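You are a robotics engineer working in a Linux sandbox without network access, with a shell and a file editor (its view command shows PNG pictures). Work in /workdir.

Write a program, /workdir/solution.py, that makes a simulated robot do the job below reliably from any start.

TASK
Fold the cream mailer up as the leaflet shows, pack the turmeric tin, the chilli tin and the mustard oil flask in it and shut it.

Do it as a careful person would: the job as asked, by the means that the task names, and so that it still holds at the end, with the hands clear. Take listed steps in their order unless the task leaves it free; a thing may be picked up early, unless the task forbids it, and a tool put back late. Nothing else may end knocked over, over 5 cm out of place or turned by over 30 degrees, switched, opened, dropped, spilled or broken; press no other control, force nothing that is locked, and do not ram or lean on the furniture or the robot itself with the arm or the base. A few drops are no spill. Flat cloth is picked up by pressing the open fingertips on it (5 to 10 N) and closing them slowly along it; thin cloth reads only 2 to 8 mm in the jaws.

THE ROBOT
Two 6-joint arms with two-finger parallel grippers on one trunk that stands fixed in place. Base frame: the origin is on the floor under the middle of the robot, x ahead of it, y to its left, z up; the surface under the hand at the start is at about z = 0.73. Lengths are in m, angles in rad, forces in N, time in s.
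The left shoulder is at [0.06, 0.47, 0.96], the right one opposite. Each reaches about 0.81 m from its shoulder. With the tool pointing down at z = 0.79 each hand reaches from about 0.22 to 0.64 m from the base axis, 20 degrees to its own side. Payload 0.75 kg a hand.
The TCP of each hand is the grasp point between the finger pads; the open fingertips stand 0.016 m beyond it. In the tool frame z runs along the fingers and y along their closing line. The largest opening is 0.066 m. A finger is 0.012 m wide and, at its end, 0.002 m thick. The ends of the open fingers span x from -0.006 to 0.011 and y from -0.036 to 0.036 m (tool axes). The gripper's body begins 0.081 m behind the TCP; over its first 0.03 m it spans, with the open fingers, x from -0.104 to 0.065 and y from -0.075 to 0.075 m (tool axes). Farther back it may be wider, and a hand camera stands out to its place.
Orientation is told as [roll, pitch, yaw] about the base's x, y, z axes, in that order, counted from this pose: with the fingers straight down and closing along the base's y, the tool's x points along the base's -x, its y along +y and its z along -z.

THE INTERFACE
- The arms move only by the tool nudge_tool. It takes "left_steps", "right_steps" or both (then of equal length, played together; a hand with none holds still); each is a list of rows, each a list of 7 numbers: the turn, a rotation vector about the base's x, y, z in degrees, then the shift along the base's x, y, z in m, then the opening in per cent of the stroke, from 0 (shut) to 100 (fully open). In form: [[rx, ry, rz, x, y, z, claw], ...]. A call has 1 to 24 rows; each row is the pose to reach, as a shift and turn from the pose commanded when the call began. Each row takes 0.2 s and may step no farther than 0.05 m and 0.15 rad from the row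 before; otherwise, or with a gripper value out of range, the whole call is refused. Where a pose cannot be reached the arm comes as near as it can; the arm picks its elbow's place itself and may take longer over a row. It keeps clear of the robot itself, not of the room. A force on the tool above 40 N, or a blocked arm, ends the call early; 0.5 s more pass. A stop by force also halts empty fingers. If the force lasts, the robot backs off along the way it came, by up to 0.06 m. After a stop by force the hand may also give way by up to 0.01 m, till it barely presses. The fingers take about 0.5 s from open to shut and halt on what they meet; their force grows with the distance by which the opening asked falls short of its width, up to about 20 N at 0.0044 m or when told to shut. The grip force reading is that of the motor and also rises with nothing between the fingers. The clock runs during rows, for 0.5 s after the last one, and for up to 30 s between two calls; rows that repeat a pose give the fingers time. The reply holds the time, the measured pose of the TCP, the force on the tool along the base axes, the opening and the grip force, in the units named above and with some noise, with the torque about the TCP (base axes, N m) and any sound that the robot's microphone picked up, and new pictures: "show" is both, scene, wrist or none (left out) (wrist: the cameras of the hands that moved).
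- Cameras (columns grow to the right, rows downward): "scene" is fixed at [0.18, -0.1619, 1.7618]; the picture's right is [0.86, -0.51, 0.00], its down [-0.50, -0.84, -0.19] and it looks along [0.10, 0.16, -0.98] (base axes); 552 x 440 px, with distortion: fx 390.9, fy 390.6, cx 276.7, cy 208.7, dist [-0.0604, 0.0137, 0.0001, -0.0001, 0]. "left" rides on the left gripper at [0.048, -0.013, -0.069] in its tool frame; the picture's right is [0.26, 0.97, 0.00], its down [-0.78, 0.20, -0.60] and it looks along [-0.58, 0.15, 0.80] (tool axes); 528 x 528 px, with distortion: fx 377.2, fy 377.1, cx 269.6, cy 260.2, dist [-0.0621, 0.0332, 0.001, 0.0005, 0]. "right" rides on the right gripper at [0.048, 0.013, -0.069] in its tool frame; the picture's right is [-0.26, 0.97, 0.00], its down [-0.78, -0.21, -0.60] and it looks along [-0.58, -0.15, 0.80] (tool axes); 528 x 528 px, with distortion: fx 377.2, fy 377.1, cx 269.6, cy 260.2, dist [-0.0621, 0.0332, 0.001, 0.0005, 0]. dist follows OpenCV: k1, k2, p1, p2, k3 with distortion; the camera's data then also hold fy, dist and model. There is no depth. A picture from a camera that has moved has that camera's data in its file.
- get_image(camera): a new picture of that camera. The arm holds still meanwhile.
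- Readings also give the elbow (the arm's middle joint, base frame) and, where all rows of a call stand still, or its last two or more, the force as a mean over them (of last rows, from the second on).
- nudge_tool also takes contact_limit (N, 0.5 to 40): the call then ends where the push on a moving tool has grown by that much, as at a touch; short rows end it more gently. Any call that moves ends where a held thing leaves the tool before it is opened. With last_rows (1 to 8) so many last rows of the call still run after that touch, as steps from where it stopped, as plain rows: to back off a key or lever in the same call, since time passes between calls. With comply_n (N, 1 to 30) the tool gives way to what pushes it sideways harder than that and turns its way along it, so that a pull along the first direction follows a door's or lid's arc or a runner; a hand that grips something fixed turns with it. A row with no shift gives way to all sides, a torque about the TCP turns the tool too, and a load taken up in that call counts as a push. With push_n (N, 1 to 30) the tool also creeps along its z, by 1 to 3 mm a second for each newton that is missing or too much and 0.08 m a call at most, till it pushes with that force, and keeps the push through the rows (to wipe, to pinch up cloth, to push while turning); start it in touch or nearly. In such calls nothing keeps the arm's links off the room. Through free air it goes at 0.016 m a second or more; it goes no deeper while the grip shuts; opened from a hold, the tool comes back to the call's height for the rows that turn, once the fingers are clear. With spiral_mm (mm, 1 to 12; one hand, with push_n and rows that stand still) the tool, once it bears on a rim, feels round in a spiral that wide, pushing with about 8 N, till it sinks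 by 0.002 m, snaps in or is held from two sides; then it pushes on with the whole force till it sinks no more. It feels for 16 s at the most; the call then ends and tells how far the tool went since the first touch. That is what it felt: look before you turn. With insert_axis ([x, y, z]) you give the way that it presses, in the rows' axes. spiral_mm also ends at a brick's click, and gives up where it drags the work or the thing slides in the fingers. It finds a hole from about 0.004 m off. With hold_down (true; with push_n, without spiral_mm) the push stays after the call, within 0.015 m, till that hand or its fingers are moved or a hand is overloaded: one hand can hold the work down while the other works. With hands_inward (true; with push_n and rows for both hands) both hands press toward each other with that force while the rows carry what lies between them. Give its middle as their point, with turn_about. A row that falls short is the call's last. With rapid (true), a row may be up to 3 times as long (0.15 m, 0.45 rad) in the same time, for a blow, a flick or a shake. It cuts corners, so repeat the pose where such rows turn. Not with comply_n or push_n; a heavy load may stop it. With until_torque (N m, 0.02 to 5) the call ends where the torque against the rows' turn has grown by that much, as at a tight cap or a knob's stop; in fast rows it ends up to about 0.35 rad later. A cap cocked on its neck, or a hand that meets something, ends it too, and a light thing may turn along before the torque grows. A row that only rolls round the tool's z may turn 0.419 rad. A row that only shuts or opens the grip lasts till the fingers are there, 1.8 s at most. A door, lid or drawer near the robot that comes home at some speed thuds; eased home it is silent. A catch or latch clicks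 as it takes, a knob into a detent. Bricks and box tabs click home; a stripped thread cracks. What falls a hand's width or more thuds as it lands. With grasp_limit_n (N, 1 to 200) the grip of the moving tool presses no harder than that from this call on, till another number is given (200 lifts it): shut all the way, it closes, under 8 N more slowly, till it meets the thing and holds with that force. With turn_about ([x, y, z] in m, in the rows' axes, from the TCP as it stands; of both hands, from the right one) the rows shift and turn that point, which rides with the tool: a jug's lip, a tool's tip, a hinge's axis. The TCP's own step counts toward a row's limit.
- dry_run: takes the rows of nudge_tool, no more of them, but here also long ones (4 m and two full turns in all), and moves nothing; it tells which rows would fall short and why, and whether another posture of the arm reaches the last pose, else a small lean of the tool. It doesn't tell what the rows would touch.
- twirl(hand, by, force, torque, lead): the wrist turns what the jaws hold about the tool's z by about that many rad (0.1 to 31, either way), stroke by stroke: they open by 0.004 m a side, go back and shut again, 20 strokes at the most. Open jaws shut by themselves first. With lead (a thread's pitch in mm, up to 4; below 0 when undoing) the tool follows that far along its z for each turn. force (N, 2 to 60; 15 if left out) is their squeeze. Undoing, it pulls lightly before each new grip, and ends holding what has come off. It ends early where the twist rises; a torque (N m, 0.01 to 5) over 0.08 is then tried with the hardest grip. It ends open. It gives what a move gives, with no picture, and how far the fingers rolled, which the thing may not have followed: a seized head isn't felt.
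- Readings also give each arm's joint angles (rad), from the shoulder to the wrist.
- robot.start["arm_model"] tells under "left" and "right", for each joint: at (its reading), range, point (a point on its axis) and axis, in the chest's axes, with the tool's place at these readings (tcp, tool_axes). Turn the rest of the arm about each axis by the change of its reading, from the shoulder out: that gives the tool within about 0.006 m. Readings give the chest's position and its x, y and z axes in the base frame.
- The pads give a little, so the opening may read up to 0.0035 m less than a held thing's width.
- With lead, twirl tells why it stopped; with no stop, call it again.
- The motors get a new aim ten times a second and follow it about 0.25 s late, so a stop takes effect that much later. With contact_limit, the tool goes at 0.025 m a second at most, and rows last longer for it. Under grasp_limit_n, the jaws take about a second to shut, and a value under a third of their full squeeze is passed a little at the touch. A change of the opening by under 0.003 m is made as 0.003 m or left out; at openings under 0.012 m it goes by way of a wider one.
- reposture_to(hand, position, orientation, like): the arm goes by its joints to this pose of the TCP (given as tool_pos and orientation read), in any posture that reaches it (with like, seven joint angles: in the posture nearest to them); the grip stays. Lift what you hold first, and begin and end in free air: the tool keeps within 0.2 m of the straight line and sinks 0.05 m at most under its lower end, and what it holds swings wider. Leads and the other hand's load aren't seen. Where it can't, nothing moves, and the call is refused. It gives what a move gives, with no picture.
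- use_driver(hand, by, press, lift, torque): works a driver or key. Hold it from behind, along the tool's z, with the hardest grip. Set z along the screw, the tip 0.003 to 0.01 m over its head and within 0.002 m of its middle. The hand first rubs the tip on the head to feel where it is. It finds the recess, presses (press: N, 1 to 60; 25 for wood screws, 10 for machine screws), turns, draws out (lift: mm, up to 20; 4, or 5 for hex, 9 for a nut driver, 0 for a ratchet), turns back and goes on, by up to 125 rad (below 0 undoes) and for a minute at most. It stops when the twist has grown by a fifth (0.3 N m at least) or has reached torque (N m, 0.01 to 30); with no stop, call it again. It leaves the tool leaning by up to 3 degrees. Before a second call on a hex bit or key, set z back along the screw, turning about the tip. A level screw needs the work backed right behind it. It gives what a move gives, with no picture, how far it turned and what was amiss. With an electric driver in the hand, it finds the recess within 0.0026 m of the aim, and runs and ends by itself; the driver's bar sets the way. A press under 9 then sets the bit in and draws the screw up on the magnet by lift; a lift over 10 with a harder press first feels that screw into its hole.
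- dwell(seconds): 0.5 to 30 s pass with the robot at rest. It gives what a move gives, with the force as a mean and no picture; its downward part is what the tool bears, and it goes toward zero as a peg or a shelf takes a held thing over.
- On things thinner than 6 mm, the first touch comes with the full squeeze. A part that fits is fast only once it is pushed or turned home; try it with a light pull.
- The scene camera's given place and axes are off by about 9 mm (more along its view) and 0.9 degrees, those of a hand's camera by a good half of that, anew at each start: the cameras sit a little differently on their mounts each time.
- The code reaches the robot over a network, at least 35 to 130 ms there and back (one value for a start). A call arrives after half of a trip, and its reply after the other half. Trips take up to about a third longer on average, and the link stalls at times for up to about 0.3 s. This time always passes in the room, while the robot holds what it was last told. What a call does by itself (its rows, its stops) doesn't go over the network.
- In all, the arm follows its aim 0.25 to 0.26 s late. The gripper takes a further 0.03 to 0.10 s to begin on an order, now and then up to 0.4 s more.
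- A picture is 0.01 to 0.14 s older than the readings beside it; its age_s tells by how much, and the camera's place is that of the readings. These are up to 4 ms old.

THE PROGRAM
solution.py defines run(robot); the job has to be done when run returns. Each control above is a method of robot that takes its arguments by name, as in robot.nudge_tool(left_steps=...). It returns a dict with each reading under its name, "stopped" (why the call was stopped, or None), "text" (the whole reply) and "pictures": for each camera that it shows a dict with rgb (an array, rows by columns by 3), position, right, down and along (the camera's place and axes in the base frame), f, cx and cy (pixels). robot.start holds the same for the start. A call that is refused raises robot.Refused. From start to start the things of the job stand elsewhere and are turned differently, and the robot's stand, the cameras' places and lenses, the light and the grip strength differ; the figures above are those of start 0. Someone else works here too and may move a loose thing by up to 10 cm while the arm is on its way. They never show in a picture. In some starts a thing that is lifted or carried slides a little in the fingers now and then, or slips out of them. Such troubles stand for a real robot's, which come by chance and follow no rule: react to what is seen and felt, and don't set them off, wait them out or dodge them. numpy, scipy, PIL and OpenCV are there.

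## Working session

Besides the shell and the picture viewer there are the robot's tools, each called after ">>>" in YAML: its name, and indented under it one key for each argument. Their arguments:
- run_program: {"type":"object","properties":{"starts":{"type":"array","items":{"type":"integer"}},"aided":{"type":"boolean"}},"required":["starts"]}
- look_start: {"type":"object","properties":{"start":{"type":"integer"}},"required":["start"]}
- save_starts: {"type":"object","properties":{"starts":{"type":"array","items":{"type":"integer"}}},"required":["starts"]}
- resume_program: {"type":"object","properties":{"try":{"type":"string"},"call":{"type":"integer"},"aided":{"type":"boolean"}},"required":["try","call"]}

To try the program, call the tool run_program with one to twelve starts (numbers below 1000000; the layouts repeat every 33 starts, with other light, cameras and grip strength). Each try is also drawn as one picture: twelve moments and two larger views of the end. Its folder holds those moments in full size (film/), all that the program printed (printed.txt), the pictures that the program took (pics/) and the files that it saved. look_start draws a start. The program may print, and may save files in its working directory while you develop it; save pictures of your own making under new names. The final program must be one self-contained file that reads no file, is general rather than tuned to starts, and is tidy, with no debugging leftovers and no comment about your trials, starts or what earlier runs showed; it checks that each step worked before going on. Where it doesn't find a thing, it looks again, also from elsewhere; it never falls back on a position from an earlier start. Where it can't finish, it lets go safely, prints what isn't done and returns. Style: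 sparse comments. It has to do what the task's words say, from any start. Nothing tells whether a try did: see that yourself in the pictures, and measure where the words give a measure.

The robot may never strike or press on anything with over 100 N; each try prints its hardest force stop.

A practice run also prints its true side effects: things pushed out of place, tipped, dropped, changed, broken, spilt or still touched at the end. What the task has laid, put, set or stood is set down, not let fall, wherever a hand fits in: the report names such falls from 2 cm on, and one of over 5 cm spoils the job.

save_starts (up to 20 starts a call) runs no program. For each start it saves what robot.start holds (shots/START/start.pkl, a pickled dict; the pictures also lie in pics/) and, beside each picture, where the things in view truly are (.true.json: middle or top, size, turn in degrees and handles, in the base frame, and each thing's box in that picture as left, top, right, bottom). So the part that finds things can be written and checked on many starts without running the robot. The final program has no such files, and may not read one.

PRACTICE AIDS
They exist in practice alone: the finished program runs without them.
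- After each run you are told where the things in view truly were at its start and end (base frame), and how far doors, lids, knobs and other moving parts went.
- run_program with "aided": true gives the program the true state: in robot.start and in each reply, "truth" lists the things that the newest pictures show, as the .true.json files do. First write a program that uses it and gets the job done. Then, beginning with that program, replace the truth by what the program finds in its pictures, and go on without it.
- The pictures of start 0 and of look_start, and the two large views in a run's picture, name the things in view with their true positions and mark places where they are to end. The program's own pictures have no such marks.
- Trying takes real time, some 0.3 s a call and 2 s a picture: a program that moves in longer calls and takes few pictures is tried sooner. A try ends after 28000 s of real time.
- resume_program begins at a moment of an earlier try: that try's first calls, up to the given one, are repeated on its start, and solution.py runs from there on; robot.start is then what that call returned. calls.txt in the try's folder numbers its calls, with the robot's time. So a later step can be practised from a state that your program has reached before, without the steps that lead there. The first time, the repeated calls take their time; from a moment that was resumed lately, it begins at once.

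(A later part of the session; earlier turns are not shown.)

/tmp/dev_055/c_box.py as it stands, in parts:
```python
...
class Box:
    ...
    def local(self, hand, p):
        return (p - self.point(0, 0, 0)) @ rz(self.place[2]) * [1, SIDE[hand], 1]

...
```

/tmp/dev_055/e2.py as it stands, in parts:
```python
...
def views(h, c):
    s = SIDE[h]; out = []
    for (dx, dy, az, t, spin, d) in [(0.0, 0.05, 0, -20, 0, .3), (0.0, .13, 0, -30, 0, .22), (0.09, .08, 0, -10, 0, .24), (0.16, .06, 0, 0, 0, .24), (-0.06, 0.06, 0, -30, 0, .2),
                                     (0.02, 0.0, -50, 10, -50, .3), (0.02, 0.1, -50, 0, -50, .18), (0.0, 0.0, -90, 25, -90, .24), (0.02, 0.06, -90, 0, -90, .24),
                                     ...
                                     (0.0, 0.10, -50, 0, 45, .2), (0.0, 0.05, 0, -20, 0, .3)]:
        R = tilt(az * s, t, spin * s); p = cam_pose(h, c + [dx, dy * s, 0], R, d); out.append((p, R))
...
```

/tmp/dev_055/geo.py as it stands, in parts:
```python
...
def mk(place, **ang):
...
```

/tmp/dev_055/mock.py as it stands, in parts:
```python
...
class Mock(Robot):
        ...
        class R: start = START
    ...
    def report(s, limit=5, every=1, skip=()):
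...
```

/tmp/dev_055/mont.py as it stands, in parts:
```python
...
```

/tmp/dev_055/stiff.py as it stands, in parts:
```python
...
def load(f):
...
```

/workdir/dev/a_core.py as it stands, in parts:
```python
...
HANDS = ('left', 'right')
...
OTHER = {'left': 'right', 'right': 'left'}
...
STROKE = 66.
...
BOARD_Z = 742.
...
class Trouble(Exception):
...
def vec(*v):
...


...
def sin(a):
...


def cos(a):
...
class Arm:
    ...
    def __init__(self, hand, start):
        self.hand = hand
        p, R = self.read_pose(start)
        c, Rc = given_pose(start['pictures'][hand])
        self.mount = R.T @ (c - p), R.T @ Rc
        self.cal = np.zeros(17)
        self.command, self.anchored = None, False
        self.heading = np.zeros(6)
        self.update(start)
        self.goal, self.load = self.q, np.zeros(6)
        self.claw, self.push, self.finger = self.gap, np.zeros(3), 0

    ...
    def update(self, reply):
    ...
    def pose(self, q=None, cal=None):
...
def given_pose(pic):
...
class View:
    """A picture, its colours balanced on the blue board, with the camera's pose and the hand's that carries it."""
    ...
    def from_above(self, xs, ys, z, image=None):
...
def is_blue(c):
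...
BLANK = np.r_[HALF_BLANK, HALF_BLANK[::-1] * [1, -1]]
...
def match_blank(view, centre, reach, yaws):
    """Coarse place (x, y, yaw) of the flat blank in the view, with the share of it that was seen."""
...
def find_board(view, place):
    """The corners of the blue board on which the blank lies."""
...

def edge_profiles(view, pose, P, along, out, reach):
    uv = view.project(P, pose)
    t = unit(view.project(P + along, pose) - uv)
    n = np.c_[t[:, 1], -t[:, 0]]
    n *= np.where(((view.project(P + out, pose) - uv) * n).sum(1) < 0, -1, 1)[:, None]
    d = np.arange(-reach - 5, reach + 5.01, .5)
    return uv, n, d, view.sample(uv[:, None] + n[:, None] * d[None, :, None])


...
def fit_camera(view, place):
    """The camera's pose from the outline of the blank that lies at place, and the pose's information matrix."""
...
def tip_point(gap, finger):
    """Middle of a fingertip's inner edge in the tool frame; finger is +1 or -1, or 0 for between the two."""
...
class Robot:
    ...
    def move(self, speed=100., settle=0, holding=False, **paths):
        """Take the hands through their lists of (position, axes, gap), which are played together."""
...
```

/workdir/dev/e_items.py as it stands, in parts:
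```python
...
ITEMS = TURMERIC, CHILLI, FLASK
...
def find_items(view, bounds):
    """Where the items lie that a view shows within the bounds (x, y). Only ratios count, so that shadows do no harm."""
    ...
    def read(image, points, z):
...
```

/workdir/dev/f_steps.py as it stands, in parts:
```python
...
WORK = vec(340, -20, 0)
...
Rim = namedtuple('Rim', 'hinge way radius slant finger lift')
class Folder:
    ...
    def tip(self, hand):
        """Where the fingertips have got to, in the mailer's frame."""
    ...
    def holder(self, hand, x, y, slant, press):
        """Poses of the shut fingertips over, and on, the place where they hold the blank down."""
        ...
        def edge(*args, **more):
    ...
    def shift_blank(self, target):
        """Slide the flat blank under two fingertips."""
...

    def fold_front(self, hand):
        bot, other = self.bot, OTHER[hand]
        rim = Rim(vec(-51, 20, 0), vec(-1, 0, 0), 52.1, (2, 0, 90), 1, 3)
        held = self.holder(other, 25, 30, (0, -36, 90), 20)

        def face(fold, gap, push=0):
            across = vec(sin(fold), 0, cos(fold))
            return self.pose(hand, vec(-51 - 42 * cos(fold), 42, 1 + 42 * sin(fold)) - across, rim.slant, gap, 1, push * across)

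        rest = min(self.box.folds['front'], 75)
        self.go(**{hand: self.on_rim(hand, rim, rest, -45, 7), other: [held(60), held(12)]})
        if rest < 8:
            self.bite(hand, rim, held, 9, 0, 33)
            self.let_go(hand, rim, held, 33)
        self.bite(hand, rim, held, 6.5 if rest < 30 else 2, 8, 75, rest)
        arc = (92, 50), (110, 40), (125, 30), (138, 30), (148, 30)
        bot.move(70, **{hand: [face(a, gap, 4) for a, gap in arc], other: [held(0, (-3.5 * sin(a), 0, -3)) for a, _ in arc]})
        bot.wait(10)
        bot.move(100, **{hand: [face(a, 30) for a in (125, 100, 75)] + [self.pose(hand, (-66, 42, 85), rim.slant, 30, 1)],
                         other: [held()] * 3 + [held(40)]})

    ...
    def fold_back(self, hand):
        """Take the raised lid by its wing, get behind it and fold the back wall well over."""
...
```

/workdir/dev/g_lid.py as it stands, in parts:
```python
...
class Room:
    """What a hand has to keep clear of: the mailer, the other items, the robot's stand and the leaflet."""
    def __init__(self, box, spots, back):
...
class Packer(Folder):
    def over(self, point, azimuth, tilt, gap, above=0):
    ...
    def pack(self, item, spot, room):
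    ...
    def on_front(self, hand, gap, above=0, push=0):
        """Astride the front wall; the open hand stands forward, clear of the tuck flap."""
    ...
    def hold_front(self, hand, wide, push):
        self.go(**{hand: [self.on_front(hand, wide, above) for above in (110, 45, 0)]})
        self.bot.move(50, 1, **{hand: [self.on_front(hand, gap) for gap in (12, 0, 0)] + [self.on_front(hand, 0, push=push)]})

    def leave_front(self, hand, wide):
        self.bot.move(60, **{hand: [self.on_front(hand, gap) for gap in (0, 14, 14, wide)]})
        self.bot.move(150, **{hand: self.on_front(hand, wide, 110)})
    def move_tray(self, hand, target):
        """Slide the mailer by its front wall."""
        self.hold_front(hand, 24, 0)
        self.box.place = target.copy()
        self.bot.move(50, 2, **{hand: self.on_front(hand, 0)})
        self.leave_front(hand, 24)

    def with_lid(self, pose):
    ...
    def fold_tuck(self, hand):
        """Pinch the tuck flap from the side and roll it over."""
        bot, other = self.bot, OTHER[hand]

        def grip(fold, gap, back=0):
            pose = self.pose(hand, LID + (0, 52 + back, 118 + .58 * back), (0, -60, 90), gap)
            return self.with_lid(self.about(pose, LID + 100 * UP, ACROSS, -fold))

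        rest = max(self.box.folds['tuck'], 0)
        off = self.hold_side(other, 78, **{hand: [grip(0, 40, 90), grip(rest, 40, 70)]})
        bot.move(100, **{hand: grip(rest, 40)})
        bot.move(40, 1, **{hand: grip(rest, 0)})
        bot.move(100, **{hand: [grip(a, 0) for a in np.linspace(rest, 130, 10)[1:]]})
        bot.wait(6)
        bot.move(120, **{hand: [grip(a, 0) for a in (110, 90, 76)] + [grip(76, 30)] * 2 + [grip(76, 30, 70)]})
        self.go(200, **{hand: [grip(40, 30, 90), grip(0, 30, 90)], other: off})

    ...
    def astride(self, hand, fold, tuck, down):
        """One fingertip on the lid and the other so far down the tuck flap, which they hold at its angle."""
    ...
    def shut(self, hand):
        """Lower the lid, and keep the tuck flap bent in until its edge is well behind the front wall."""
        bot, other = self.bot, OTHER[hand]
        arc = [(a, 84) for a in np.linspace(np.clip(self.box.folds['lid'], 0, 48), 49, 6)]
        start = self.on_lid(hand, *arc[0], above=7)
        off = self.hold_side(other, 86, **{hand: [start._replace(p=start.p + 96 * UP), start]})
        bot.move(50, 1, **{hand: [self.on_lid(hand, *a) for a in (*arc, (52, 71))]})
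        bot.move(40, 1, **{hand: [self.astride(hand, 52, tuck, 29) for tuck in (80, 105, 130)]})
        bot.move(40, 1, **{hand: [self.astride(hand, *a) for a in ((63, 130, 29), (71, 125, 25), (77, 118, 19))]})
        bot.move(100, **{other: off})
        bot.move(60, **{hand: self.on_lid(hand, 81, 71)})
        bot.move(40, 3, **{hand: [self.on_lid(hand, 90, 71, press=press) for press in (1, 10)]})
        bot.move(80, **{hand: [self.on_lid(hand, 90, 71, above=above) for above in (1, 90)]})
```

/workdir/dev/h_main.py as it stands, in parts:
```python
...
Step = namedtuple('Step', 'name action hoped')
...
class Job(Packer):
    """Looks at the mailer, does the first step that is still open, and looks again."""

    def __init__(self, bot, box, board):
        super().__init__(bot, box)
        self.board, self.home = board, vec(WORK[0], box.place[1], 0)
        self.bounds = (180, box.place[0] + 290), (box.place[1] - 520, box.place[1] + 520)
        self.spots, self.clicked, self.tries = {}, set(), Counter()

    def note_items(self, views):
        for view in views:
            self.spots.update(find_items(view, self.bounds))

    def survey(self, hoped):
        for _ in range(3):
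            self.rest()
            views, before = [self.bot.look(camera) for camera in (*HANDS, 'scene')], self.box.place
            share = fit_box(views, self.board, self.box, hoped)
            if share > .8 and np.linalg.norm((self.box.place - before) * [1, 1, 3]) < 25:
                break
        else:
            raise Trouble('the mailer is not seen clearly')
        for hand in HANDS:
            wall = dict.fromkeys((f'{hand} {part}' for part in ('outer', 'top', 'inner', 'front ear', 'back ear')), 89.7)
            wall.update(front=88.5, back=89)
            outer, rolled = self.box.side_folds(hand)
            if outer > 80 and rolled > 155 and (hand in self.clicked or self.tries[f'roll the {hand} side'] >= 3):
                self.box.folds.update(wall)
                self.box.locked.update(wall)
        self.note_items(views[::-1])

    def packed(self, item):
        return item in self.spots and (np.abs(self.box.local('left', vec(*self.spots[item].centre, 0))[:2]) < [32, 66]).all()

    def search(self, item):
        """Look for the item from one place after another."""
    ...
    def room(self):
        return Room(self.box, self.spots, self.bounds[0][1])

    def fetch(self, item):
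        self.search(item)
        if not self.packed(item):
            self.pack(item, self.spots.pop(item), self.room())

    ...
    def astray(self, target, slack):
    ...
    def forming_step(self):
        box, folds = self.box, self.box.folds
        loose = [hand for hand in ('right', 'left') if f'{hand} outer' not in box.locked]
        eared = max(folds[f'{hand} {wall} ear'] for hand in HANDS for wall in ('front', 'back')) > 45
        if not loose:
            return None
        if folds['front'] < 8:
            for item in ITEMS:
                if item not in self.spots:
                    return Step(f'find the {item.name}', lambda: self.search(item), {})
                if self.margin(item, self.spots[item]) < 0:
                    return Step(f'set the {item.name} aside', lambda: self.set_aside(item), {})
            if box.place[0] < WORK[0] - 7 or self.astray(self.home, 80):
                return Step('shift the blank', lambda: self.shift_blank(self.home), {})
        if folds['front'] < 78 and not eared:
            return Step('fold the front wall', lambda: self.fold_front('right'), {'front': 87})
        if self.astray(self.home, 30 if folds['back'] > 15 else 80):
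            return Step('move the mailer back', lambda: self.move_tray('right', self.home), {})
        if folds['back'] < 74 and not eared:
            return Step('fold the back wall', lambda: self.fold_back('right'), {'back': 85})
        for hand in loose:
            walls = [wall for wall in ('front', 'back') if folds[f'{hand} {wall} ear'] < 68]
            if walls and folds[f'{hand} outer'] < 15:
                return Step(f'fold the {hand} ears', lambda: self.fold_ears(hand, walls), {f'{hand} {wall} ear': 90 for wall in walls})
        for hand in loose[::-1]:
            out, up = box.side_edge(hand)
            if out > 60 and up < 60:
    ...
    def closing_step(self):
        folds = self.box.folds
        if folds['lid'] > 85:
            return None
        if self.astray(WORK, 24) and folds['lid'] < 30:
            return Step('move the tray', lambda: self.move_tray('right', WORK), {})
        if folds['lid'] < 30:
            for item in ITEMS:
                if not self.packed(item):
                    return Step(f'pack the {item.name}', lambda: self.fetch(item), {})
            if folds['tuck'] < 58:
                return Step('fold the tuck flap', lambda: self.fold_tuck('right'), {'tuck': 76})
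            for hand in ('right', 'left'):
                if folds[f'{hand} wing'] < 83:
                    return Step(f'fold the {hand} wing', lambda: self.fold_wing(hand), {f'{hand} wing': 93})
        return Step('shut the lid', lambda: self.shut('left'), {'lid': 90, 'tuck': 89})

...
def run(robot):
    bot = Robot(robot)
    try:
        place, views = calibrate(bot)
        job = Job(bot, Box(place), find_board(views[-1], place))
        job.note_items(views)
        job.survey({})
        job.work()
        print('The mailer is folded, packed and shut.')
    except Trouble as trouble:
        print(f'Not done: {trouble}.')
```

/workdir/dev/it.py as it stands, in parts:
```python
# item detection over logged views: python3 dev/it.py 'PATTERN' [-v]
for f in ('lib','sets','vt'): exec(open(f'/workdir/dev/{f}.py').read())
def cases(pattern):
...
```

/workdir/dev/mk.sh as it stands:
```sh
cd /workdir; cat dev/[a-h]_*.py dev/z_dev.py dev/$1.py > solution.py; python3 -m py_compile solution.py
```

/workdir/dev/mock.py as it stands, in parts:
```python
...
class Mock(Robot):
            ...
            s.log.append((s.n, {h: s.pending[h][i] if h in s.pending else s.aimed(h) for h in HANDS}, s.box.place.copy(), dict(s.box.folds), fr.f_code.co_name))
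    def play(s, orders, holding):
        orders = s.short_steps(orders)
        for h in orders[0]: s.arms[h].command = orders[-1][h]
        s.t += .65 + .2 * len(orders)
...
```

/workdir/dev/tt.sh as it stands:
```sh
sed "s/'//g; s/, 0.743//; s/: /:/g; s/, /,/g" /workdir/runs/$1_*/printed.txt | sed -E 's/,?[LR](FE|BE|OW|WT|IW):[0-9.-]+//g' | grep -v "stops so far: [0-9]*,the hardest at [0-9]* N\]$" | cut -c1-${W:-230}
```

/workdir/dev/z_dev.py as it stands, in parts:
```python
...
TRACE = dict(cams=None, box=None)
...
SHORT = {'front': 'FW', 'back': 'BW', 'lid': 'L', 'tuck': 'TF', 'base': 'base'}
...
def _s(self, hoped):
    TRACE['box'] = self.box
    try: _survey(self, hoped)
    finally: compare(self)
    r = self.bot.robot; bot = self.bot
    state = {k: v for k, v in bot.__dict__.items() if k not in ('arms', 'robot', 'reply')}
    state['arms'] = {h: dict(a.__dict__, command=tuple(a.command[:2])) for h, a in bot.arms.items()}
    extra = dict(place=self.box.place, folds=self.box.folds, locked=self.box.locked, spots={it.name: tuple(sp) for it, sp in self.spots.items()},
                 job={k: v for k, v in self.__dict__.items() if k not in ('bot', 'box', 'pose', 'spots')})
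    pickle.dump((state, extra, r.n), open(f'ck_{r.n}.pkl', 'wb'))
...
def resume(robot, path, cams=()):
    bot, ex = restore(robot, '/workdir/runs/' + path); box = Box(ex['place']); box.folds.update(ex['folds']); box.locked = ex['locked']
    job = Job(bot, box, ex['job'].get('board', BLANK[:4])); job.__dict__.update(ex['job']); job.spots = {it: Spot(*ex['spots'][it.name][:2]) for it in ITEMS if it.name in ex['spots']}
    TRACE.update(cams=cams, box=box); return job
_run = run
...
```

```bash
cd /workdir; sh dev/tt.sh 066
```

```text
fine t816 L [59,-24,140] g64 F[0,0,2] R [-23,116,123] g38 F[-1,-2,1]  [346] box [0.348,-0.023] -89.0 0 {BW:89.2,FW:89.9,LLW:93.1,L:-0.7,RLW:93.8,TF:75.9}
fine t818 L [59,-24,138] g64 F[0,0,2] R [-22,85,66] g38 F[-2,-2,2]  [349] box [0.348,-0.023] -89.0 0 {BW:89.2,FW:89.9,LLW:93.1,L:-0.7,RLW:93.8,TF:75.9}
fine t819 L [59,-24,137] g64 F[1,-1,2] R [-21,85,59] g38 F[-1,-1,3]  [352] box [0.348,-0.023] -89.0 0 {BW:89.2,FW:89.9,LLW:93.1,L:-0.7,RLW:93.8,TF:75.9}
fine t821 L [59,-24,137] g64 F[0,0,1] R [-22,86,58] g38 F[2,1,24]  [355] box [0.348,-0.023] -89.0 0 {BW:89.3,FW:89.9,LLW:93.1,L:-0.7,RLW:93.8,TF:75.9}
fine t822 L [54,-22,134] g64 F[4,-5,-1] R [-23,86,58] g38 F[2,2,24]  [358] box [0.348,-0.023] -89.0 0 {BW:89.3,FW:89.9,LLW:93.1,L:-0.6,RLW:93.8,TF:75.9}
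fine t823 L [39,-22,133] g64 F[6,-7,-1] R [-23,86,58] g38 F[2,2,25]  [361] box [0.348,-0.023] -89.0 0 {BW:91.5,FW:89.9,LLW:93.1,L:6.5,RLW:93.8,TF:75.9}
fine t825 L [26,-24,130] g64 F[6,-7,0] R [-24,86,57] g38 F[2,1,24]  [364] box [0.348,-0.023] -89.0 0 {BW:91.5,FW:89.9,LLW:93.1,L:16.5,RLW:93.8,TF:75.9}
fine t826 L [11,-24,123] g64 F[6,-8,-1] R [-24,86,57] g38 F[2,2,25]  [367] box [0.348,-0.023] -89.0 0 {BW:91.5,FW:89.9,LLW:93.1,L:28.3,RLW:93.8,TF:75.9}
fine t828 L [-1,-23,117] g64 F[5,-7,0] R [-24,86,58] g38 F[1,0,24]  [370] box [0.348,-0.023] -89.0 0 {BW:91.5,FW:89.9,LLW:93.1,L:37.7,RLW:94.1,TF:75.9}
fine t829 L [-11,-23,107] g64 F[4,-6,0] R [-25,86,57] g38 F[2,0,25]  [373] box [0.348,-0.023] -89.0 0 {BW:91.5,FW:89.9,LLW:93.1,L:48.0,RLW:95.2,TF:75.9}
fine t831 L [-8,-26,100] g64 F[-3,5,3] R [-25,86,58] g38 F[1,0,24]  [376] box [0.348,-0.023] -89.0 0 {BW:91.5,FW:89.9,LLW:93.1,L:50.7,RLW:95.7,TF:75.7}
fine t832 L [-6,-28,99] g46 F[-4,7,2] R [-25,86,58] g38 F[1,1,24]  [379] box [0.348,-0.023] -89.0 0 {BW:91.5,FW:89.9,LLW:93.1,L:50.4,RLW:95.6,TF:80.3}
fine t834 L [-7,-26,95] g38 F[1,-7,0] R [-25,86,58] g38 F[0,0,24]  [382] box [0.348,-0.023] -89.0 0 {BW:91.5,FW:89.9,LLW:93.0,L:55.4,RLW:96.5,TF:104.0}
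fine t838 L [-8,-26,97] g28 F[0,-1,1] R [-25,86,57] g38 F[1,0,24]  [385] box [0.348,-0.023] -89.0 0 {BW:91.5,FW:89.9,LLW:93.0,L:53.5,RLW:96.0,TF:130.3}
fine t840 L [-15,-26,88] g25 F[-1,-2,3] R [-25,86,57] g38 F[0,0,24]  [388] box [0.348,-0.023] -89.0 0 {BW:91.0,FW:89.9,LLW:93.0,L:62.1,RLW:98.4,TF:131.3}
fine t841 L [-20,-25,75] g25 F[-2,2,3] R [-25,88,57] g38 F[0,-4,21]  [391] box [0.348,-0.023] -89.0 0 {BW:91.5,FW:89.9,LLW:93.0,L:72.8,RLW:94.8,TF:126.3}
fine t844 L [-19,-26,70] g27 F[0,3,-1] R [-25,88,56] g38 F[1,-3,22]  [394] box [0.348,-0.023] -89.0 0 {BW:90.7,FW:89.9,LLW:93.0,L:77.8,RLW:93.8,TF:122.8}
fine t845 L [-19,-26,70] g27 F[-1,1,-1] R [-25,89,64] g38 F[0,0,-3]  [397] box [0.348,-0.023] -89.0 0 {BW:90.5,FW:89.9,LLW:93.0,L:77.7,RLW:93.8,TF:122.8}
fine t846 L [-19,-26,71] g27 F[-1,1,-1] R [-24,116,123] g38 F[2,2,-2]  [400] box [0.348,-0.023] -89.0 0 {BW:90.5,FW:89.9,LLW:93.0,L:77.1,RLW:93.8,TF:122.1}
fine t850 L [-18,-24,66] g66 F[-3,6,1] R [-25,117,123] g38 F[1,2,-3]  [403] box [0.348,-0.023] -88.0 0 {BW:91.5,FW:89.6,LLW:93.0,L:80.3,RLW:93.8,TF:98.0}
fine t851 L [-18,-25,54] g66 F[0,0,4] R [-25,117,124] g38 F[2,1,-2]  [406] box [0.348,-0.023] -88.0 0 {BW:91.3,FW:89.1,LLW:93.0,L:90.6,RLW:93.8,TF:88.9}
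fine t853 L [-19,-25,53] g66 F[3,-8,16] R [-25,117,124] g38 F[1,2,-3]  [409] box [0.348,-0.023] -88.0 0 {BW:91.4,FW:89.0,LLW:93.0,L:91.0,RLW:93.8,TF:88.6}
fine t854 L [-19,-24,53] g66 F[2,-4,3] R [-25,117,124] g38 F[1,2,-2]  [412] box [0.348,-0.023] -88.0 0 {BW:91.5,FW:89.0,LLW:93.0,L:90.9,RLW:93.8,TF:88.6}
fine t856 L [-18,-24,140] g66 F[-1,-1,-3] R [-25,117,125] g38 F[1,0,-2]  [415] box [0.348,-0.022] -88.0 0 {BW:91.4,FW:89.0,LLW:93.0,L:90.9,RLW:93.8,TF:88.6}
fine t863 L [2,170,196] g66 F[4,-3,-2] R [-2,170,197] g66 F[2,2,-2]  [419] box [0.348,-0.022] -88.0 0 {,LLW:93.0,L:90.9,RLW:93.8}
SEEN[422] t863 344,-24,2.0 (348,-22,2,tilt0) L92/91 TF84/89 LLW91/93 RLW91/94 t:6,49 c:8,-58 m:5,-1
```

```bash
cd /workdir; ls shots | tr '\n' ' '; ls shots/22 shots/22/pics; python3 dev/mont.py 3 1 shots/22/pics/*scene.png shots/3/pics/*scene.png shots/4/pics/*scene.png shots/11/pics/*scene.png shots/29/pics/*scene.png $(ls runs/056_start22/pics/*scene.png | head -2 | tail -1); cat dev/lib.py dev/sets.py; ls runs/056_start22 runs/056_start22/views | head -60 | tr '\n' ' '
```

```text
0 1 10 11 12 13 14 15 16 17 18 19 2 20 21 22 23 24 25 26 27 28 29 3 30 31 32 4 5 6 7 8 9 shots/22:
pics
start.pkl

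shots/22/pics:
000_left.json
000_left.png
000_left.true.json
000_right.json
000_right.png
000_right.true.json
000_scene.json
000_scene.png
000_scene.true.json
import sys, glob, pickle
src = ''.join(open(f).read() for f in sorted(glob.glob('/workdir/dev/[a-h]_*.py')))
exec(src)
np.set_printoptions(precision=2, suppress=True, linewidth=170)
def load_view(f):
    d = pickle.load(open(f, 'rb'))
    v = View(dict(rgb=d['rgb'], f=d['K'][0, 0], fy=d['K'][1, 1], cx=d['K'][0, 2], cy=d['K'][1, 2], dist=d['dist']), d['pose'])
    v.d = d; v.hand = None if d['cam'] == 'scene' else Pose(*d['hands'][d['cam']])
    return v
# logged triples with their truth (exec after lib.py)
import os
LONG={'front wall':'front','back wall':'back','lid':'lid','tuck flap':'tuck'}
for _h in HANDS:
    for _a,_b in {'front ear':'front ear','back ear':'back ear','outer wall':'outer','wall top':'top','inner wall':'inner','lid wing':'wing'}.items(): LONG[f'{_h} {_a}']=f'{_h} {_b}'
def triples(pattern='0[2-9]*'):
    for r in sorted(glob.glob('/workdir/runs/'+pattern)):
        fs=sorted(glob.glob(r+'/views/*.pkl'),key=lambda f:int(os.path.basename(f).split('_')[0])); known={}
        for i,f in enumerate(fs):
            for k,t in pickle.load(open(f,'rb'))['truth'].items(): known[k]=t
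            if i>=2 and [g.split('_')[-1][:-4] for g in fs[i-2:i+1]]==['left','right','scene'] and 'cream mailer' in known:
                t=known['cream mailer']
                yield os.path.basename(r)[:3]+'/'+os.path.basename(f).split('_')[0], fs[i-2:i+1], vec(1000*t['centre'][0],1000*t['centre'][1],(t['yaw']+180)%180-90), {LONG[k]:v['now'] for k,v in known.items() if k in LONG and 'now' in v}
def brief(folds): return ' '.join(''.join(w[0] for w in k.split()).upper()+f'{v:.0f}' for k,v in folds.items() if abs(v)>1.5)
runs/056_start22: calls.txt film film.png joints.pkl pics printed.txt solution.py ls: cannot access 'runs/056_start22/views': No such file or directory
```

View /tmp/a.png

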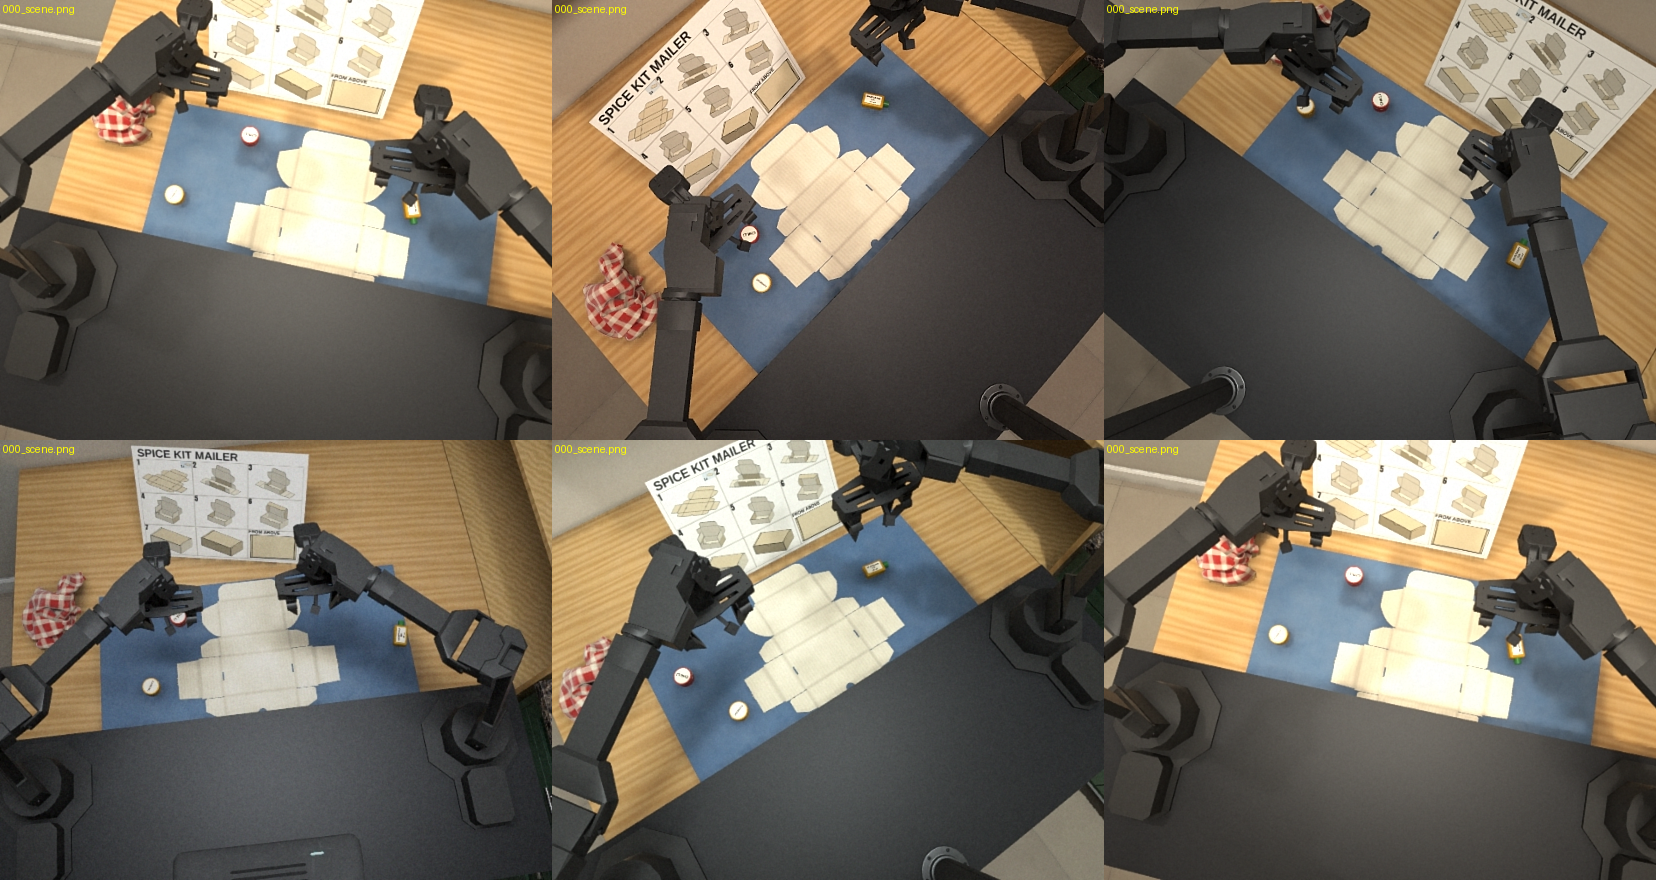

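```bash
cd /workdir; cat > /tmp/lf.py <<'E'
exec(open('/workdir/dev/lib.py').read())
import json
ims=[]
for s in range(33):
    st=pickle.load(open(f'/workdir/shots/{s}/start.pkl','rb')); pic=st['pictures']['scene']
    v=View(pic,given_pose(pic)); sc,place=match_blank(v,vec(350,-50),210,np.arange(-30,31,2))
    seen=fit_camera(v,place); v.pose=seen[0]
    xs=place[0]+np.arange(262,420,2.); ys=place[1]+np.arange(-130,131,4.)
    top=v.from_above(xs,ys,BOARD_Z)
    r,b=top[...,0],top[...,2]
    wood=(b<.72*r)&(r>60); pale=(b>.8*r)&(r>110)&~is_blue(top)
    prof=pale.mean(1); first=np.argmax(prof>.12) if (prof>.12).any() else -1
    print(s,place.round(0),'foot rel',xs[first]-place[0],'abs',xs[first].round(0),'wood b/r',np.percentile((b/r)[:5][r[:5]>90],[5,50,95]).round(2) if (r[:5]>90).any() else '', 'leaf', np.percentile((b/r)[first+2:first+5][r[first+2:first+5]>110],[5,50,95]).round(2) if first>0 and (r[first+2:first+5]>110).any() else '')
    big=v.from_above(place[0]+np.arange(420,200,-1.5),place[1]+np.arange(200,-200,-1.5),BOARD_Z,v.rgb).copy()
    cv2.line(big,(0,int((420-(xs[first]-place[0]))/1.5)),(30,int((420-(xs[first]-place[0]))/1.5)),(255,0,0),1); cv2.putText(big,str(s),(2,14),0,.5,(255,0,255),2); ims.append(big)
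ims+=[0*ims[0]]*3
cv2.imwrite('/tmp/a.png',np.vstack([np.hstack(ims[i:i+6]) for i in range(0,36,6)])[...,::-1])
E
python3 /tmp/lf.py
```

```text
0 [359.  -8.   0.] foot rel 290.0 abs 649.0 wood b/r [0.46 0.48 0.53] leaf [0.69 0.8  0.83]
1 [353. -11.   0.] foot rel 306.0 abs 659.0 wood b/r [0.48 0.5  0.52] leaf [0.47 0.52 0.87]
2 [ 380. -128.    0.] foot rel 282.0 abs 662.0 wood b/r [0.47 0.5  0.53] leaf [0.82 0.86 0.87]
3 [290. -71.   0.] foot rel 288.0 abs 578.0 wood b/r [0.47 0.49 0.52] leaf [0.48 0.67 0.87]
4 [320. -62.   0.] foot rel 296.0 abs 616.0 wood b/r [0.46 0.48 0.61] leaf [0.83 0.85 0.86]
5 [ 335. -116.    0.] foot rel 304.0 abs 639.0 wood b/r [0.48 0.5  0.53] leaf [0.47 0.5  0.85]
6 [401. -38.   0.] foot rel 286.0 abs 687.0 wood b/r [0.46 0.49 0.51] leaf [0.69 0.85 0.86]
7 [386. -17.   0.] foot rel 320.0 abs 706.0 wood b/r [0.48 0.51 0.53] leaf [0.47 0.65 0.87]
8 [341. -74.   0.] foot rel 286.0 abs 627.0 wood b/r [0.44 0.47 0.49] leaf [0.46 0.59 0.85]
9 [359. -29.   0.] foot rel 270.0 abs 629.0 wood b/r [0.55 0.64 0.8 ] leaf [0.85 0.87 0.89]
10 [359. -26.   0.] foot rel 322.0 abs 681.0 wood b/r [0.48 0.51 0.53] leaf [0.82 0.86 0.88]
11 [311.  -2.   0.] foot rel 298.0 abs 609.0 wood b/r [0.5  0.52 0.63] leaf [0.5  0.53 0.84]
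12 [353.  -2.   0.] foot rel 320.0 abs 673.0 wood b/r [0.46 0.48 0.5 ] leaf [0.45 0.49 0.84]
13 [ 362. -110.    0.] foot rel 314.0 abs 676.0 wood b/r [0.46 0.48 0.5 ] leaf [0.71 0.82 0.84]
14 [ 389. -119.    0.] foot rel 294.0 abs 683.0 wood b/r [0.46 0.48 0.51] leaf [0.49 0.7  0.83]
15 [347. -17.   0.] foot rel 274.0 abs 621.0 wood b/r [0.51 0.55 0.68] leaf [0.62 0.85 0.89]
16 [344. -26.   0.] foot rel 306.0 abs 650.0 wood b/r [0.48 0.5  0.52] leaf [0.76 0.85 0.86]
17 [353. -80.   0.] foot rel 290.0 abs 643.0 wood b/r [0.48 0.51 0.52] leaf [0.49 0.71 0.88]
18 [338. -17.   0.] foot rel 286.0 abs 624.0 wood b/r [0.47 0.49 0.54] leaf [0.73 0.83 0.85]
19 [341. -29.   0.] foot rel 288.0 abs 629.0 wood b/r [0.46 0.48 0.5 ] leaf [0.47 0.75 0.85]
20 [413. -23.   0.] foot rel 292.0 abs 705.0 wood b/r [0.51 0.53 0.55] leaf [0.53 0.58 0.85]
21 [ 359. -110.    0.] foot rel 300.0 abs 659.0 wood b/r [0.47 0.49 0.52] leaf [0.68 0.79 0.84]
22 [242. -17.   0.] foot rel 312.0 abs 554.0 wood b/r [0.49 0.51 0.58] leaf [0.47 0.9  0.99]
23 [365.  -5.   0.] foot rel 312.0 abs 677.0 wood b/r [0.47 0.5  0.52] leaf [0.47 0.82 0.85]
24 [407. -17.   0.] foot rel 280.0 abs 687.0 wood b/r [0.47 0.5  0.52] leaf [0.74 0.86 0.88]
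25 [335. -23.   0.] foot rel 302.0 abs 637.0 wood b/r [0.51 0.55 0.59] leaf [0.49 0.53 0.91]
26 [344. -53.   0.] foot rel 290.0 abs 634.0 wood b/r [0.46 0.49 0.51] leaf [0.69 0.82 0.85]
27 [341. -11.   0.] foot rel 292.0 abs 633.0 wood b/r [0.46 0.48 0.51] leaf [0.53 0.83 0.86]
28 [332. -65.   0.] foot rel 306.0 abs 638.0 wood b/r [0.48 0.51 0.53] leaf [0.48 0.76 0.89]
29 [317. -59.   0.] foot rel 290.0 abs 607.0 wood b/r [0.48 0.5  0.52] leaf [0.81 0.84 0.85]
30 [332. -26.   0.] foot rel 304.0 abs 636.0 wood b/r [0.48 0.51 0.57] leaf [0.48 0.51 0.87]
31 [347. -47.   0.] foot rel 274.0 abs 621.0 wood b/r [0.47 0.51 0.68] leaf [0.74 0.83 0.84]
32 [407.   1.   0.] foot rel 300.0 abs 707.0 wood b/r [0.51 0.55 0.61] leaf [0.5  0.56 0.94]
```

View /tmp/a.png

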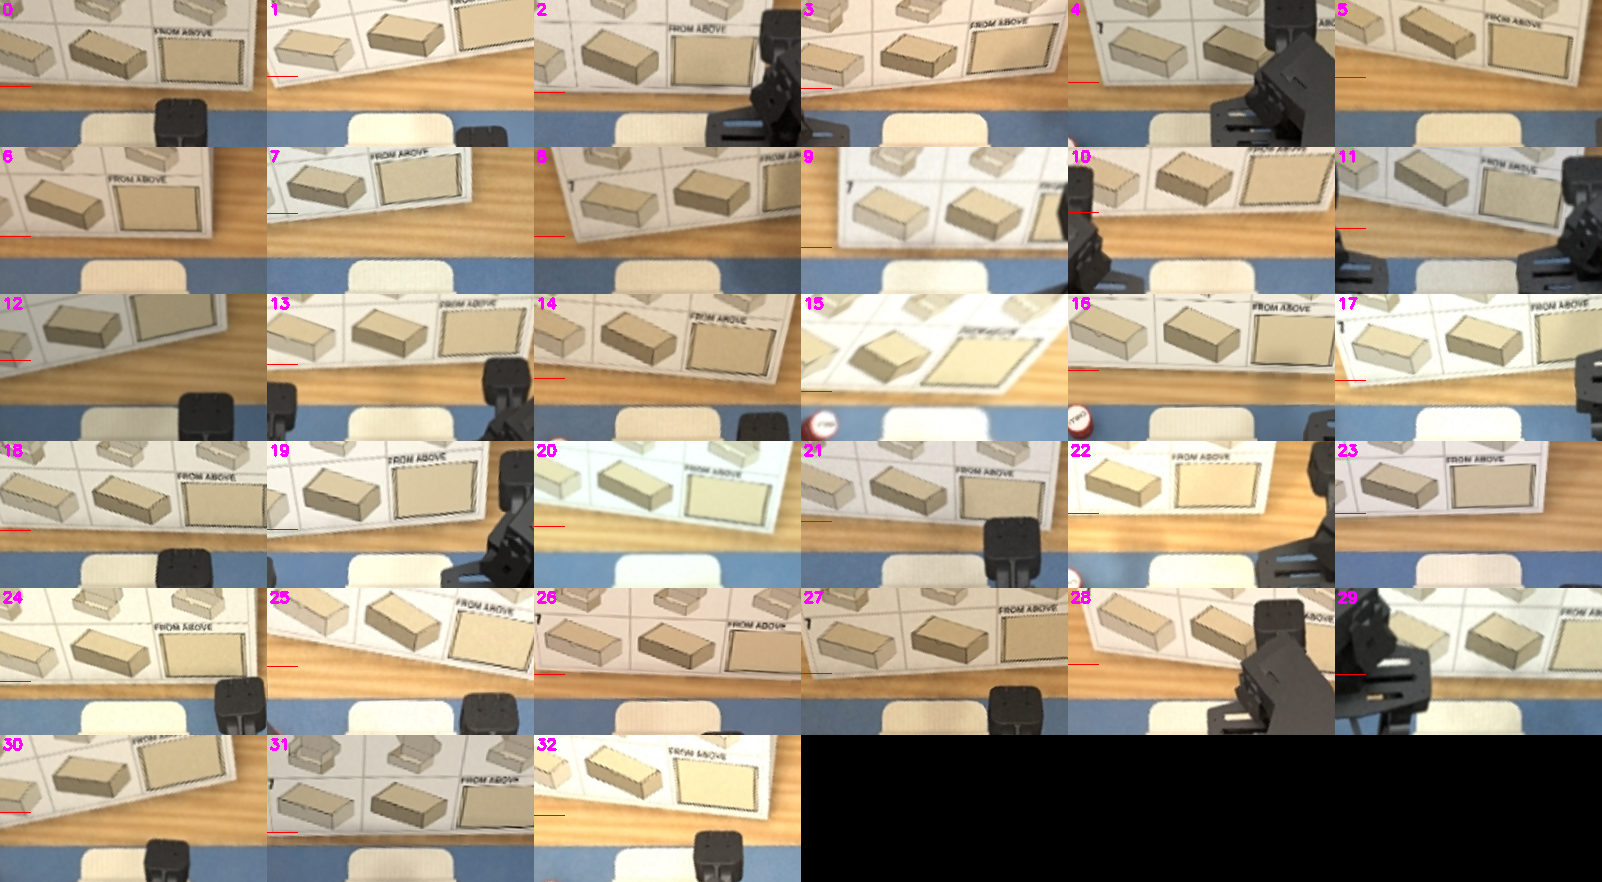

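```bash
cd /workdir; python3 - <<'E'
def sub(f,*pairs):
    s=open(f).read()
    for a,b in pairs:
        assert s.count(a)==1,(f,a,s.count(a))
        s=s.replace(a,b)
    open(f,'w').write(s)
sub('dev/a_core.py',("def edge_profiles(",'''def find_leaflet(view, place):
    """The x at which the leaflet, which stands behind the board, is in the flat blank's way."""
    xs, ys = place[0] + np.arange(264, 420, 2.), place[1] + np.arange(-90, 91, 4.)
    top = view.from_above(xs, ys, BOARD_Z)
    pale = (top[..., 2] > .75 * top[..., 0]) & (top[..., 0] > 110) & ~is_blue(top)
    return min(xs[pale.mean(1) > .12], default=xs[-1]) + 10


def edge_profiles('''))
sub('dev/f_steps.py',
('''    def fold_front(self, hand):
        bot, other = self.bot, OTHER[hand]
        rim = Rim(vec(-51, 20, 0), vec(-1, 0, 0), 52.1, (2, 0, 90), 1, 3)
        held = self.holder(other, 25, 30, (0, -36, 90), 20)
''','''    def fold_front(self):
        """Raise the front wall by its edge and fold it well over. A turned blank is taken where it is farther from the robot."""
        hand, aside = ('left', 35) if self.box.place[2] < -12 else ('right', 0)
        bot, other = self.bot, OTHER[hand]
        rim = Rim(vec(-51, 20 + aside, 0), vec(-1, 0, 0), 52.1, (2, 0, 90), 1, 3)
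        held = self.holder(other, 25, 30 - aside, (0, -36, 90), 20)
'''),
("vec(-51 - 42 * cos(fold), 42, 1 + 42 * sin(fold))","vec(-51 - 42 * cos(fold), 42 + aside, 1 + 42 * sin(fold))"),
("self.pose(hand, (-66, 42, 85), rim.slant, 30, 1)","self.pose(hand, (-66, 42 + aside, 85), rim.slant, 30, 1)"))
sub('dev/g_lid.py',
('''        self.hold_front(hand, 24, 0)
        self.box.place = target.copy()
        self.bot.move(50, 2, **{hand: self.on_front(hand, 0)})
        self.leave_front(hand, 24)
''','''        wide = STROKE if self.box.folds['tuck'] > 20 else 24
        self.hold_front(hand, wide, 0)
        self.box.place = target.copy()
        self.bot.move(50, 2, **{hand: self.on_front(hand, 0)})
        self.leave_front(hand, wide)
'''),
('''for gap in (12, 0, 0)] + [self.on_front(hand, 0, push=push)]})
''','''for gap in (12, 0, 0)] + [self.on_front(hand, 0, push=push)]})
        if self.tip(hand)[2] > 38 or self.bot.arms[hand].gap > 9:
            raise Trouble('the front wall is not between the fingers')
'''),
("np.linspace(rest, 130, 10)[1:]","np.linspace(rest, 138, 10)[1:]"),
("for a in (110, 90, 76)] + [grip(76, 30)] * 2 + [grip(76, 30, 70)]","for a in (115, 95, 80)] + [grip(80, 30)] * 2 + [grip(80, 30, 70)]"),
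('''        bot, other = self.bot, OTHER[hand]
        arc = [(a, 84) for a in np.linspace(np.clip(self.box.folds['lid'], 0, 48), 49, 6)]
''','''        bot, other = self.bot, OTHER[hand]
        rest = np.clip(self.box.folds['tuck'], 55, 85)
        low = np.interp(rest, (60, 76), (56, 52))
        arc = [(a, 84) for a in np.linspace(np.clip(self.box.folds['lid'], 0, low - 4), low - 3, 6)]
'''),
("(*arc, (52, 71))","(*arc, (low, 71))"),
("[self.astride(hand, 52, tuck, 29) for tuck in (80, 105, 130)]","[self.astride(hand, low, tuck, 29) for tuck in np.linspace(rest + 4, 130, 3)]"))
s=open('dev/h_main.py').read()
sub('dev/h_main.py',
('''    def __init__(self, bot, box, board):
        super().__init__(bot, box)
        self.board, self.home = board, vec(WORK[0], box.place[1], 0)
        self.bounds = (180, box.place[0] + 290), (box.place[1] - 520, box.place[1] + 520)
        self.spots, self.clicked, self.tries = {}, set(), Counter()

    def note_items(self, views):
        for view in views:
            self.spots.update(find_items(view, self.bounds))
''','''    def __init__(self, bot, box, board, leaflet):
        super().__init__(bot, box)
        self.board, self.leaflet, self.home = board, leaflet, vec(WORK[0], box.place[1], 0)
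        self.bounds = (180, box.place[0] + 290), (box.place[1] - 520, box.place[1] + 520)
        self.spots, self.packed, self.clicked, self.tries = {}, {}, set(), Counter()

    def note_items(self, views):
        for view in views:
            for item, spot in find_items(view, self.bounds).items():
                self.spots[item] = spot
                self.packed[item] = (np.abs(self.box.local('left', vec(*spot.centre, 0))[:2]) < [34, 72]).all()
'''),
('''    def survey(self, hoped):
        for _ in range(3):
''','''    def survey(self, hoped):
        if self.box.folds['tuck'] > 20:
            hoped = {'tuck': self.box.folds['tuck'], **hoped}
        for _ in range(3):
'''),
('''    def packed(self, item):
        return item in self.spots and (np.abs(self.box.local('left', vec(*self.spots[item].centre, 0))[:2]) < [32, 66]).all()

''',''),
("return Room(self.box, self.spots, self.bounds[0][1])","return Room(self.box, self.spots, min(self.leaflet, self.bounds[0][1]))"),
("        if not self.packed(item):\n            self.pack(","        if not self.packed[item]:\n            self.pack("),
('''        if not loose:
            return None
''','''        if not loose:
            return None
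        # Where the leaflet leaves the flat blank too little room, it is turned so that a hand gets at its front edge.
        depth = self.leaflet - BLANK[:, 0].max() - 3
        cramped = depth < WORK[0] - 7
        flat = vec(min(WORK[0], depth - 6 * cramped), self.home[1], 0)
'''),
('''            if box.place[0] < WORK[0] - 7 or self.astray(self.home, 80):
                return Step('shift the blank', lambda: self.shift_blank(self.home), {})
        if folds['front'] < 78 and not eared:
            return Step('fold the front wall', lambda: self.fold_front('right'), {'front': 87})
        if self.astray(self.home, 30 if folds['back'] > 15 else 80):
            return Step('move the mailer back', lambda: self.move_tray('right', self.home), {})
''','''            target = flat + [0, 0, -25 * cramped]
            if box.place[0] < target[0] - 7 or self.astray(target, 40 if cramped else 80):
                return Step('shift the blank', lambda: self.shift_blank(target), {})
        if folds['front'] < 78 and not eared:
            return Step('fold the front wall', self.fold_front, {'front': 87})
        target, slack = (self.home, 30) if folds['back'] > 15 else (flat, 30 if cramped else 80)
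        if self.astray(target, slack):
            return Step('move the mailer back', lambda: self.move_tray('right', target), {})
'''),
('''        if self.astray(WORK, 24) and folds['lid'] < 30:
            return Step('move the tray', lambda: self.move_tray('right', WORK), {})
        if folds['lid'] < 30:
            for item in ITEMS:
                if not self.packed(item):
                    return Step(f'pack the {item.name}', lambda: self.fetch(item), {})
            if folds['tuck'] < 58:
                return Step('fold the tuck flap', lambda: self.fold_tuck('right'), {'tuck': 76})
''','''        if folds['lid'] < 14:
            if self.astray(WORK, 24):
                return Step('move the tray', lambda: self.move_tray('right', WORK), {})
            for item in ITEMS:
                if not self.packed.get(item):
                    return Step(f'pack the {item.name}', lambda: self.fetch(item), {})
            if folds['tuck'] < 68 and folds['right wing'] < 45:
                return Step('fold the tuck flap', lambda: self.fold_tuck('right'), {'tuck': 80})
'''),
("find_board(views[-1], place))","find_board(views[-1], place), find_leaflet(views[-1], place))"))
sub('dev/z_dev.py',("job = Job(bot, box, ex['job'].get('board', BLANK[:4])); job.__dict__.update(ex['job'])","job = Job(bot, box, ex['job'].get('board', BLANK[:4]), 700); job.__dict__.update(ex['job'])"),
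("job={k: v for k, v in self.__dict__.items() if k not in ('bot', 'box', 'pose', 'spots')})","job={k: v for k, v in self.__dict__.items() if k not in ('bot', 'box', 'pose', 'spots', 'packed')})"),
("    TRACE.update(cams=cams, box=box); return job","    job.packed = {it: (np.abs(box.local('left', vec(*sp.centre, 0))[:2]) < [34, 72]).all() for it, sp in job.spots.items()}\n    TRACE.update(cams=cams, box=box); return job"))
E
grep -n "hoped" dev/d_see.py
sed -i "s/F=Job(Mock(box),box,None)/F=Job(Mock(box),box,None,700)/; s/F.fold_front('right')/F.fold_front()/" /tmp/m1.py
cat > /tmp/m2.py <<'E'
for f in ('lib','geo','mock'): exec(open(f'/workdir/dev/{f}.py').read())
box=mk((248,-20,0)); F=Job(Mock(box),box,None,570); B=F.bot
def do(name,f,skip=(),**after):
    try: f()
    except Trouble as t: print('TROUBLE',t)
    for k,v in after.items(): box.folds[SHORT[k]]=v
    lo={h:min((e[1][h].p+e[1][h].R@tip_point(e[1][h].gap,e[1][h].finger))[0] for e in B.log) for h in HANDS} if B.log else 0
    F.rest(); print('==',name,box.place,lo); B.report(6,2,skip)
do('rest',lambda:0)
do('shift',lambda:F.shift_blank(vec(312,-20,-25)))
do('front',F.fold_front,('front',),FW=87)
do('tray',lambda:F.move_tray('right',vec(312,-20,0)),('front',))
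do('back',lambda:F.fold_back('right'),('front','lid','back'),BW=85)
do('tray',lambda:F.move_tray('right',WORK),('front',))
E
sed -i 's/    def play(s, orders, holding):/    def dummy(s): pass\n    def play(s, orders, holding):/' dev/mock.py; python3 /tmp/m2.py; grep -n "PLATE" dev/geo.py
```

```text
233:def fit_box(views, board, box, hoped):
234:    """Bring the model into line with the views, the scene's last, after an attempt to fold hinges to the hoped angles.
240:    for change in ({}, hoped) if hoped else ({},):
247:        for name in hoped:
== rest [248. -20.   0.] 0
time 4.1 calls 1
  JUMP 5 right [ 0.   -0.06  0.   -0.43 -0.03  0.43]
  JUMP 5 right [ 0.   -0.06 -0.   -0.64 -0.    0.64]
  JUMP 5 right [ 0.   -0.06 -0.01 -0.5   0.03  0.5 ]
  LEANED right [ 240. -174.  940.] [ 1.03 -0.35  2.74 -3.11  0.3  -0.14]
50:PLATE = Piece('plate', boxpts((-100, 180), (-560, 560), (810, 830)), 8).at(np.zeros(3), np.eye(3))
76:        out += clear(HP[h], BP + [PLATE], limit)Traceback (most recent call last):
  File "/tmp/m2.py", line 10, in <module>
    do('shift',lambda:F.shift_blank(vec(312,-20,-25)))
    ~~^^^^^^^^^^^^^^^^^^^^^^^^^^^^^^^^^^^^^^^^^^^^^^^^
  File "/tmp/m2.py", line 8, in do
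    F.rest(); print('==',name,box.place,lo); B.report(6,2,skip)
    ~~~~~~^^
  File "<string>", line 1043, in rest
  File "<string>", line 1033, in go
  File "<string>", line 464, in swing
  File "<string>", line 48, in _loud
  File "<string>", line 188, in reach
Trouble: the right hand cannot reach its place
```

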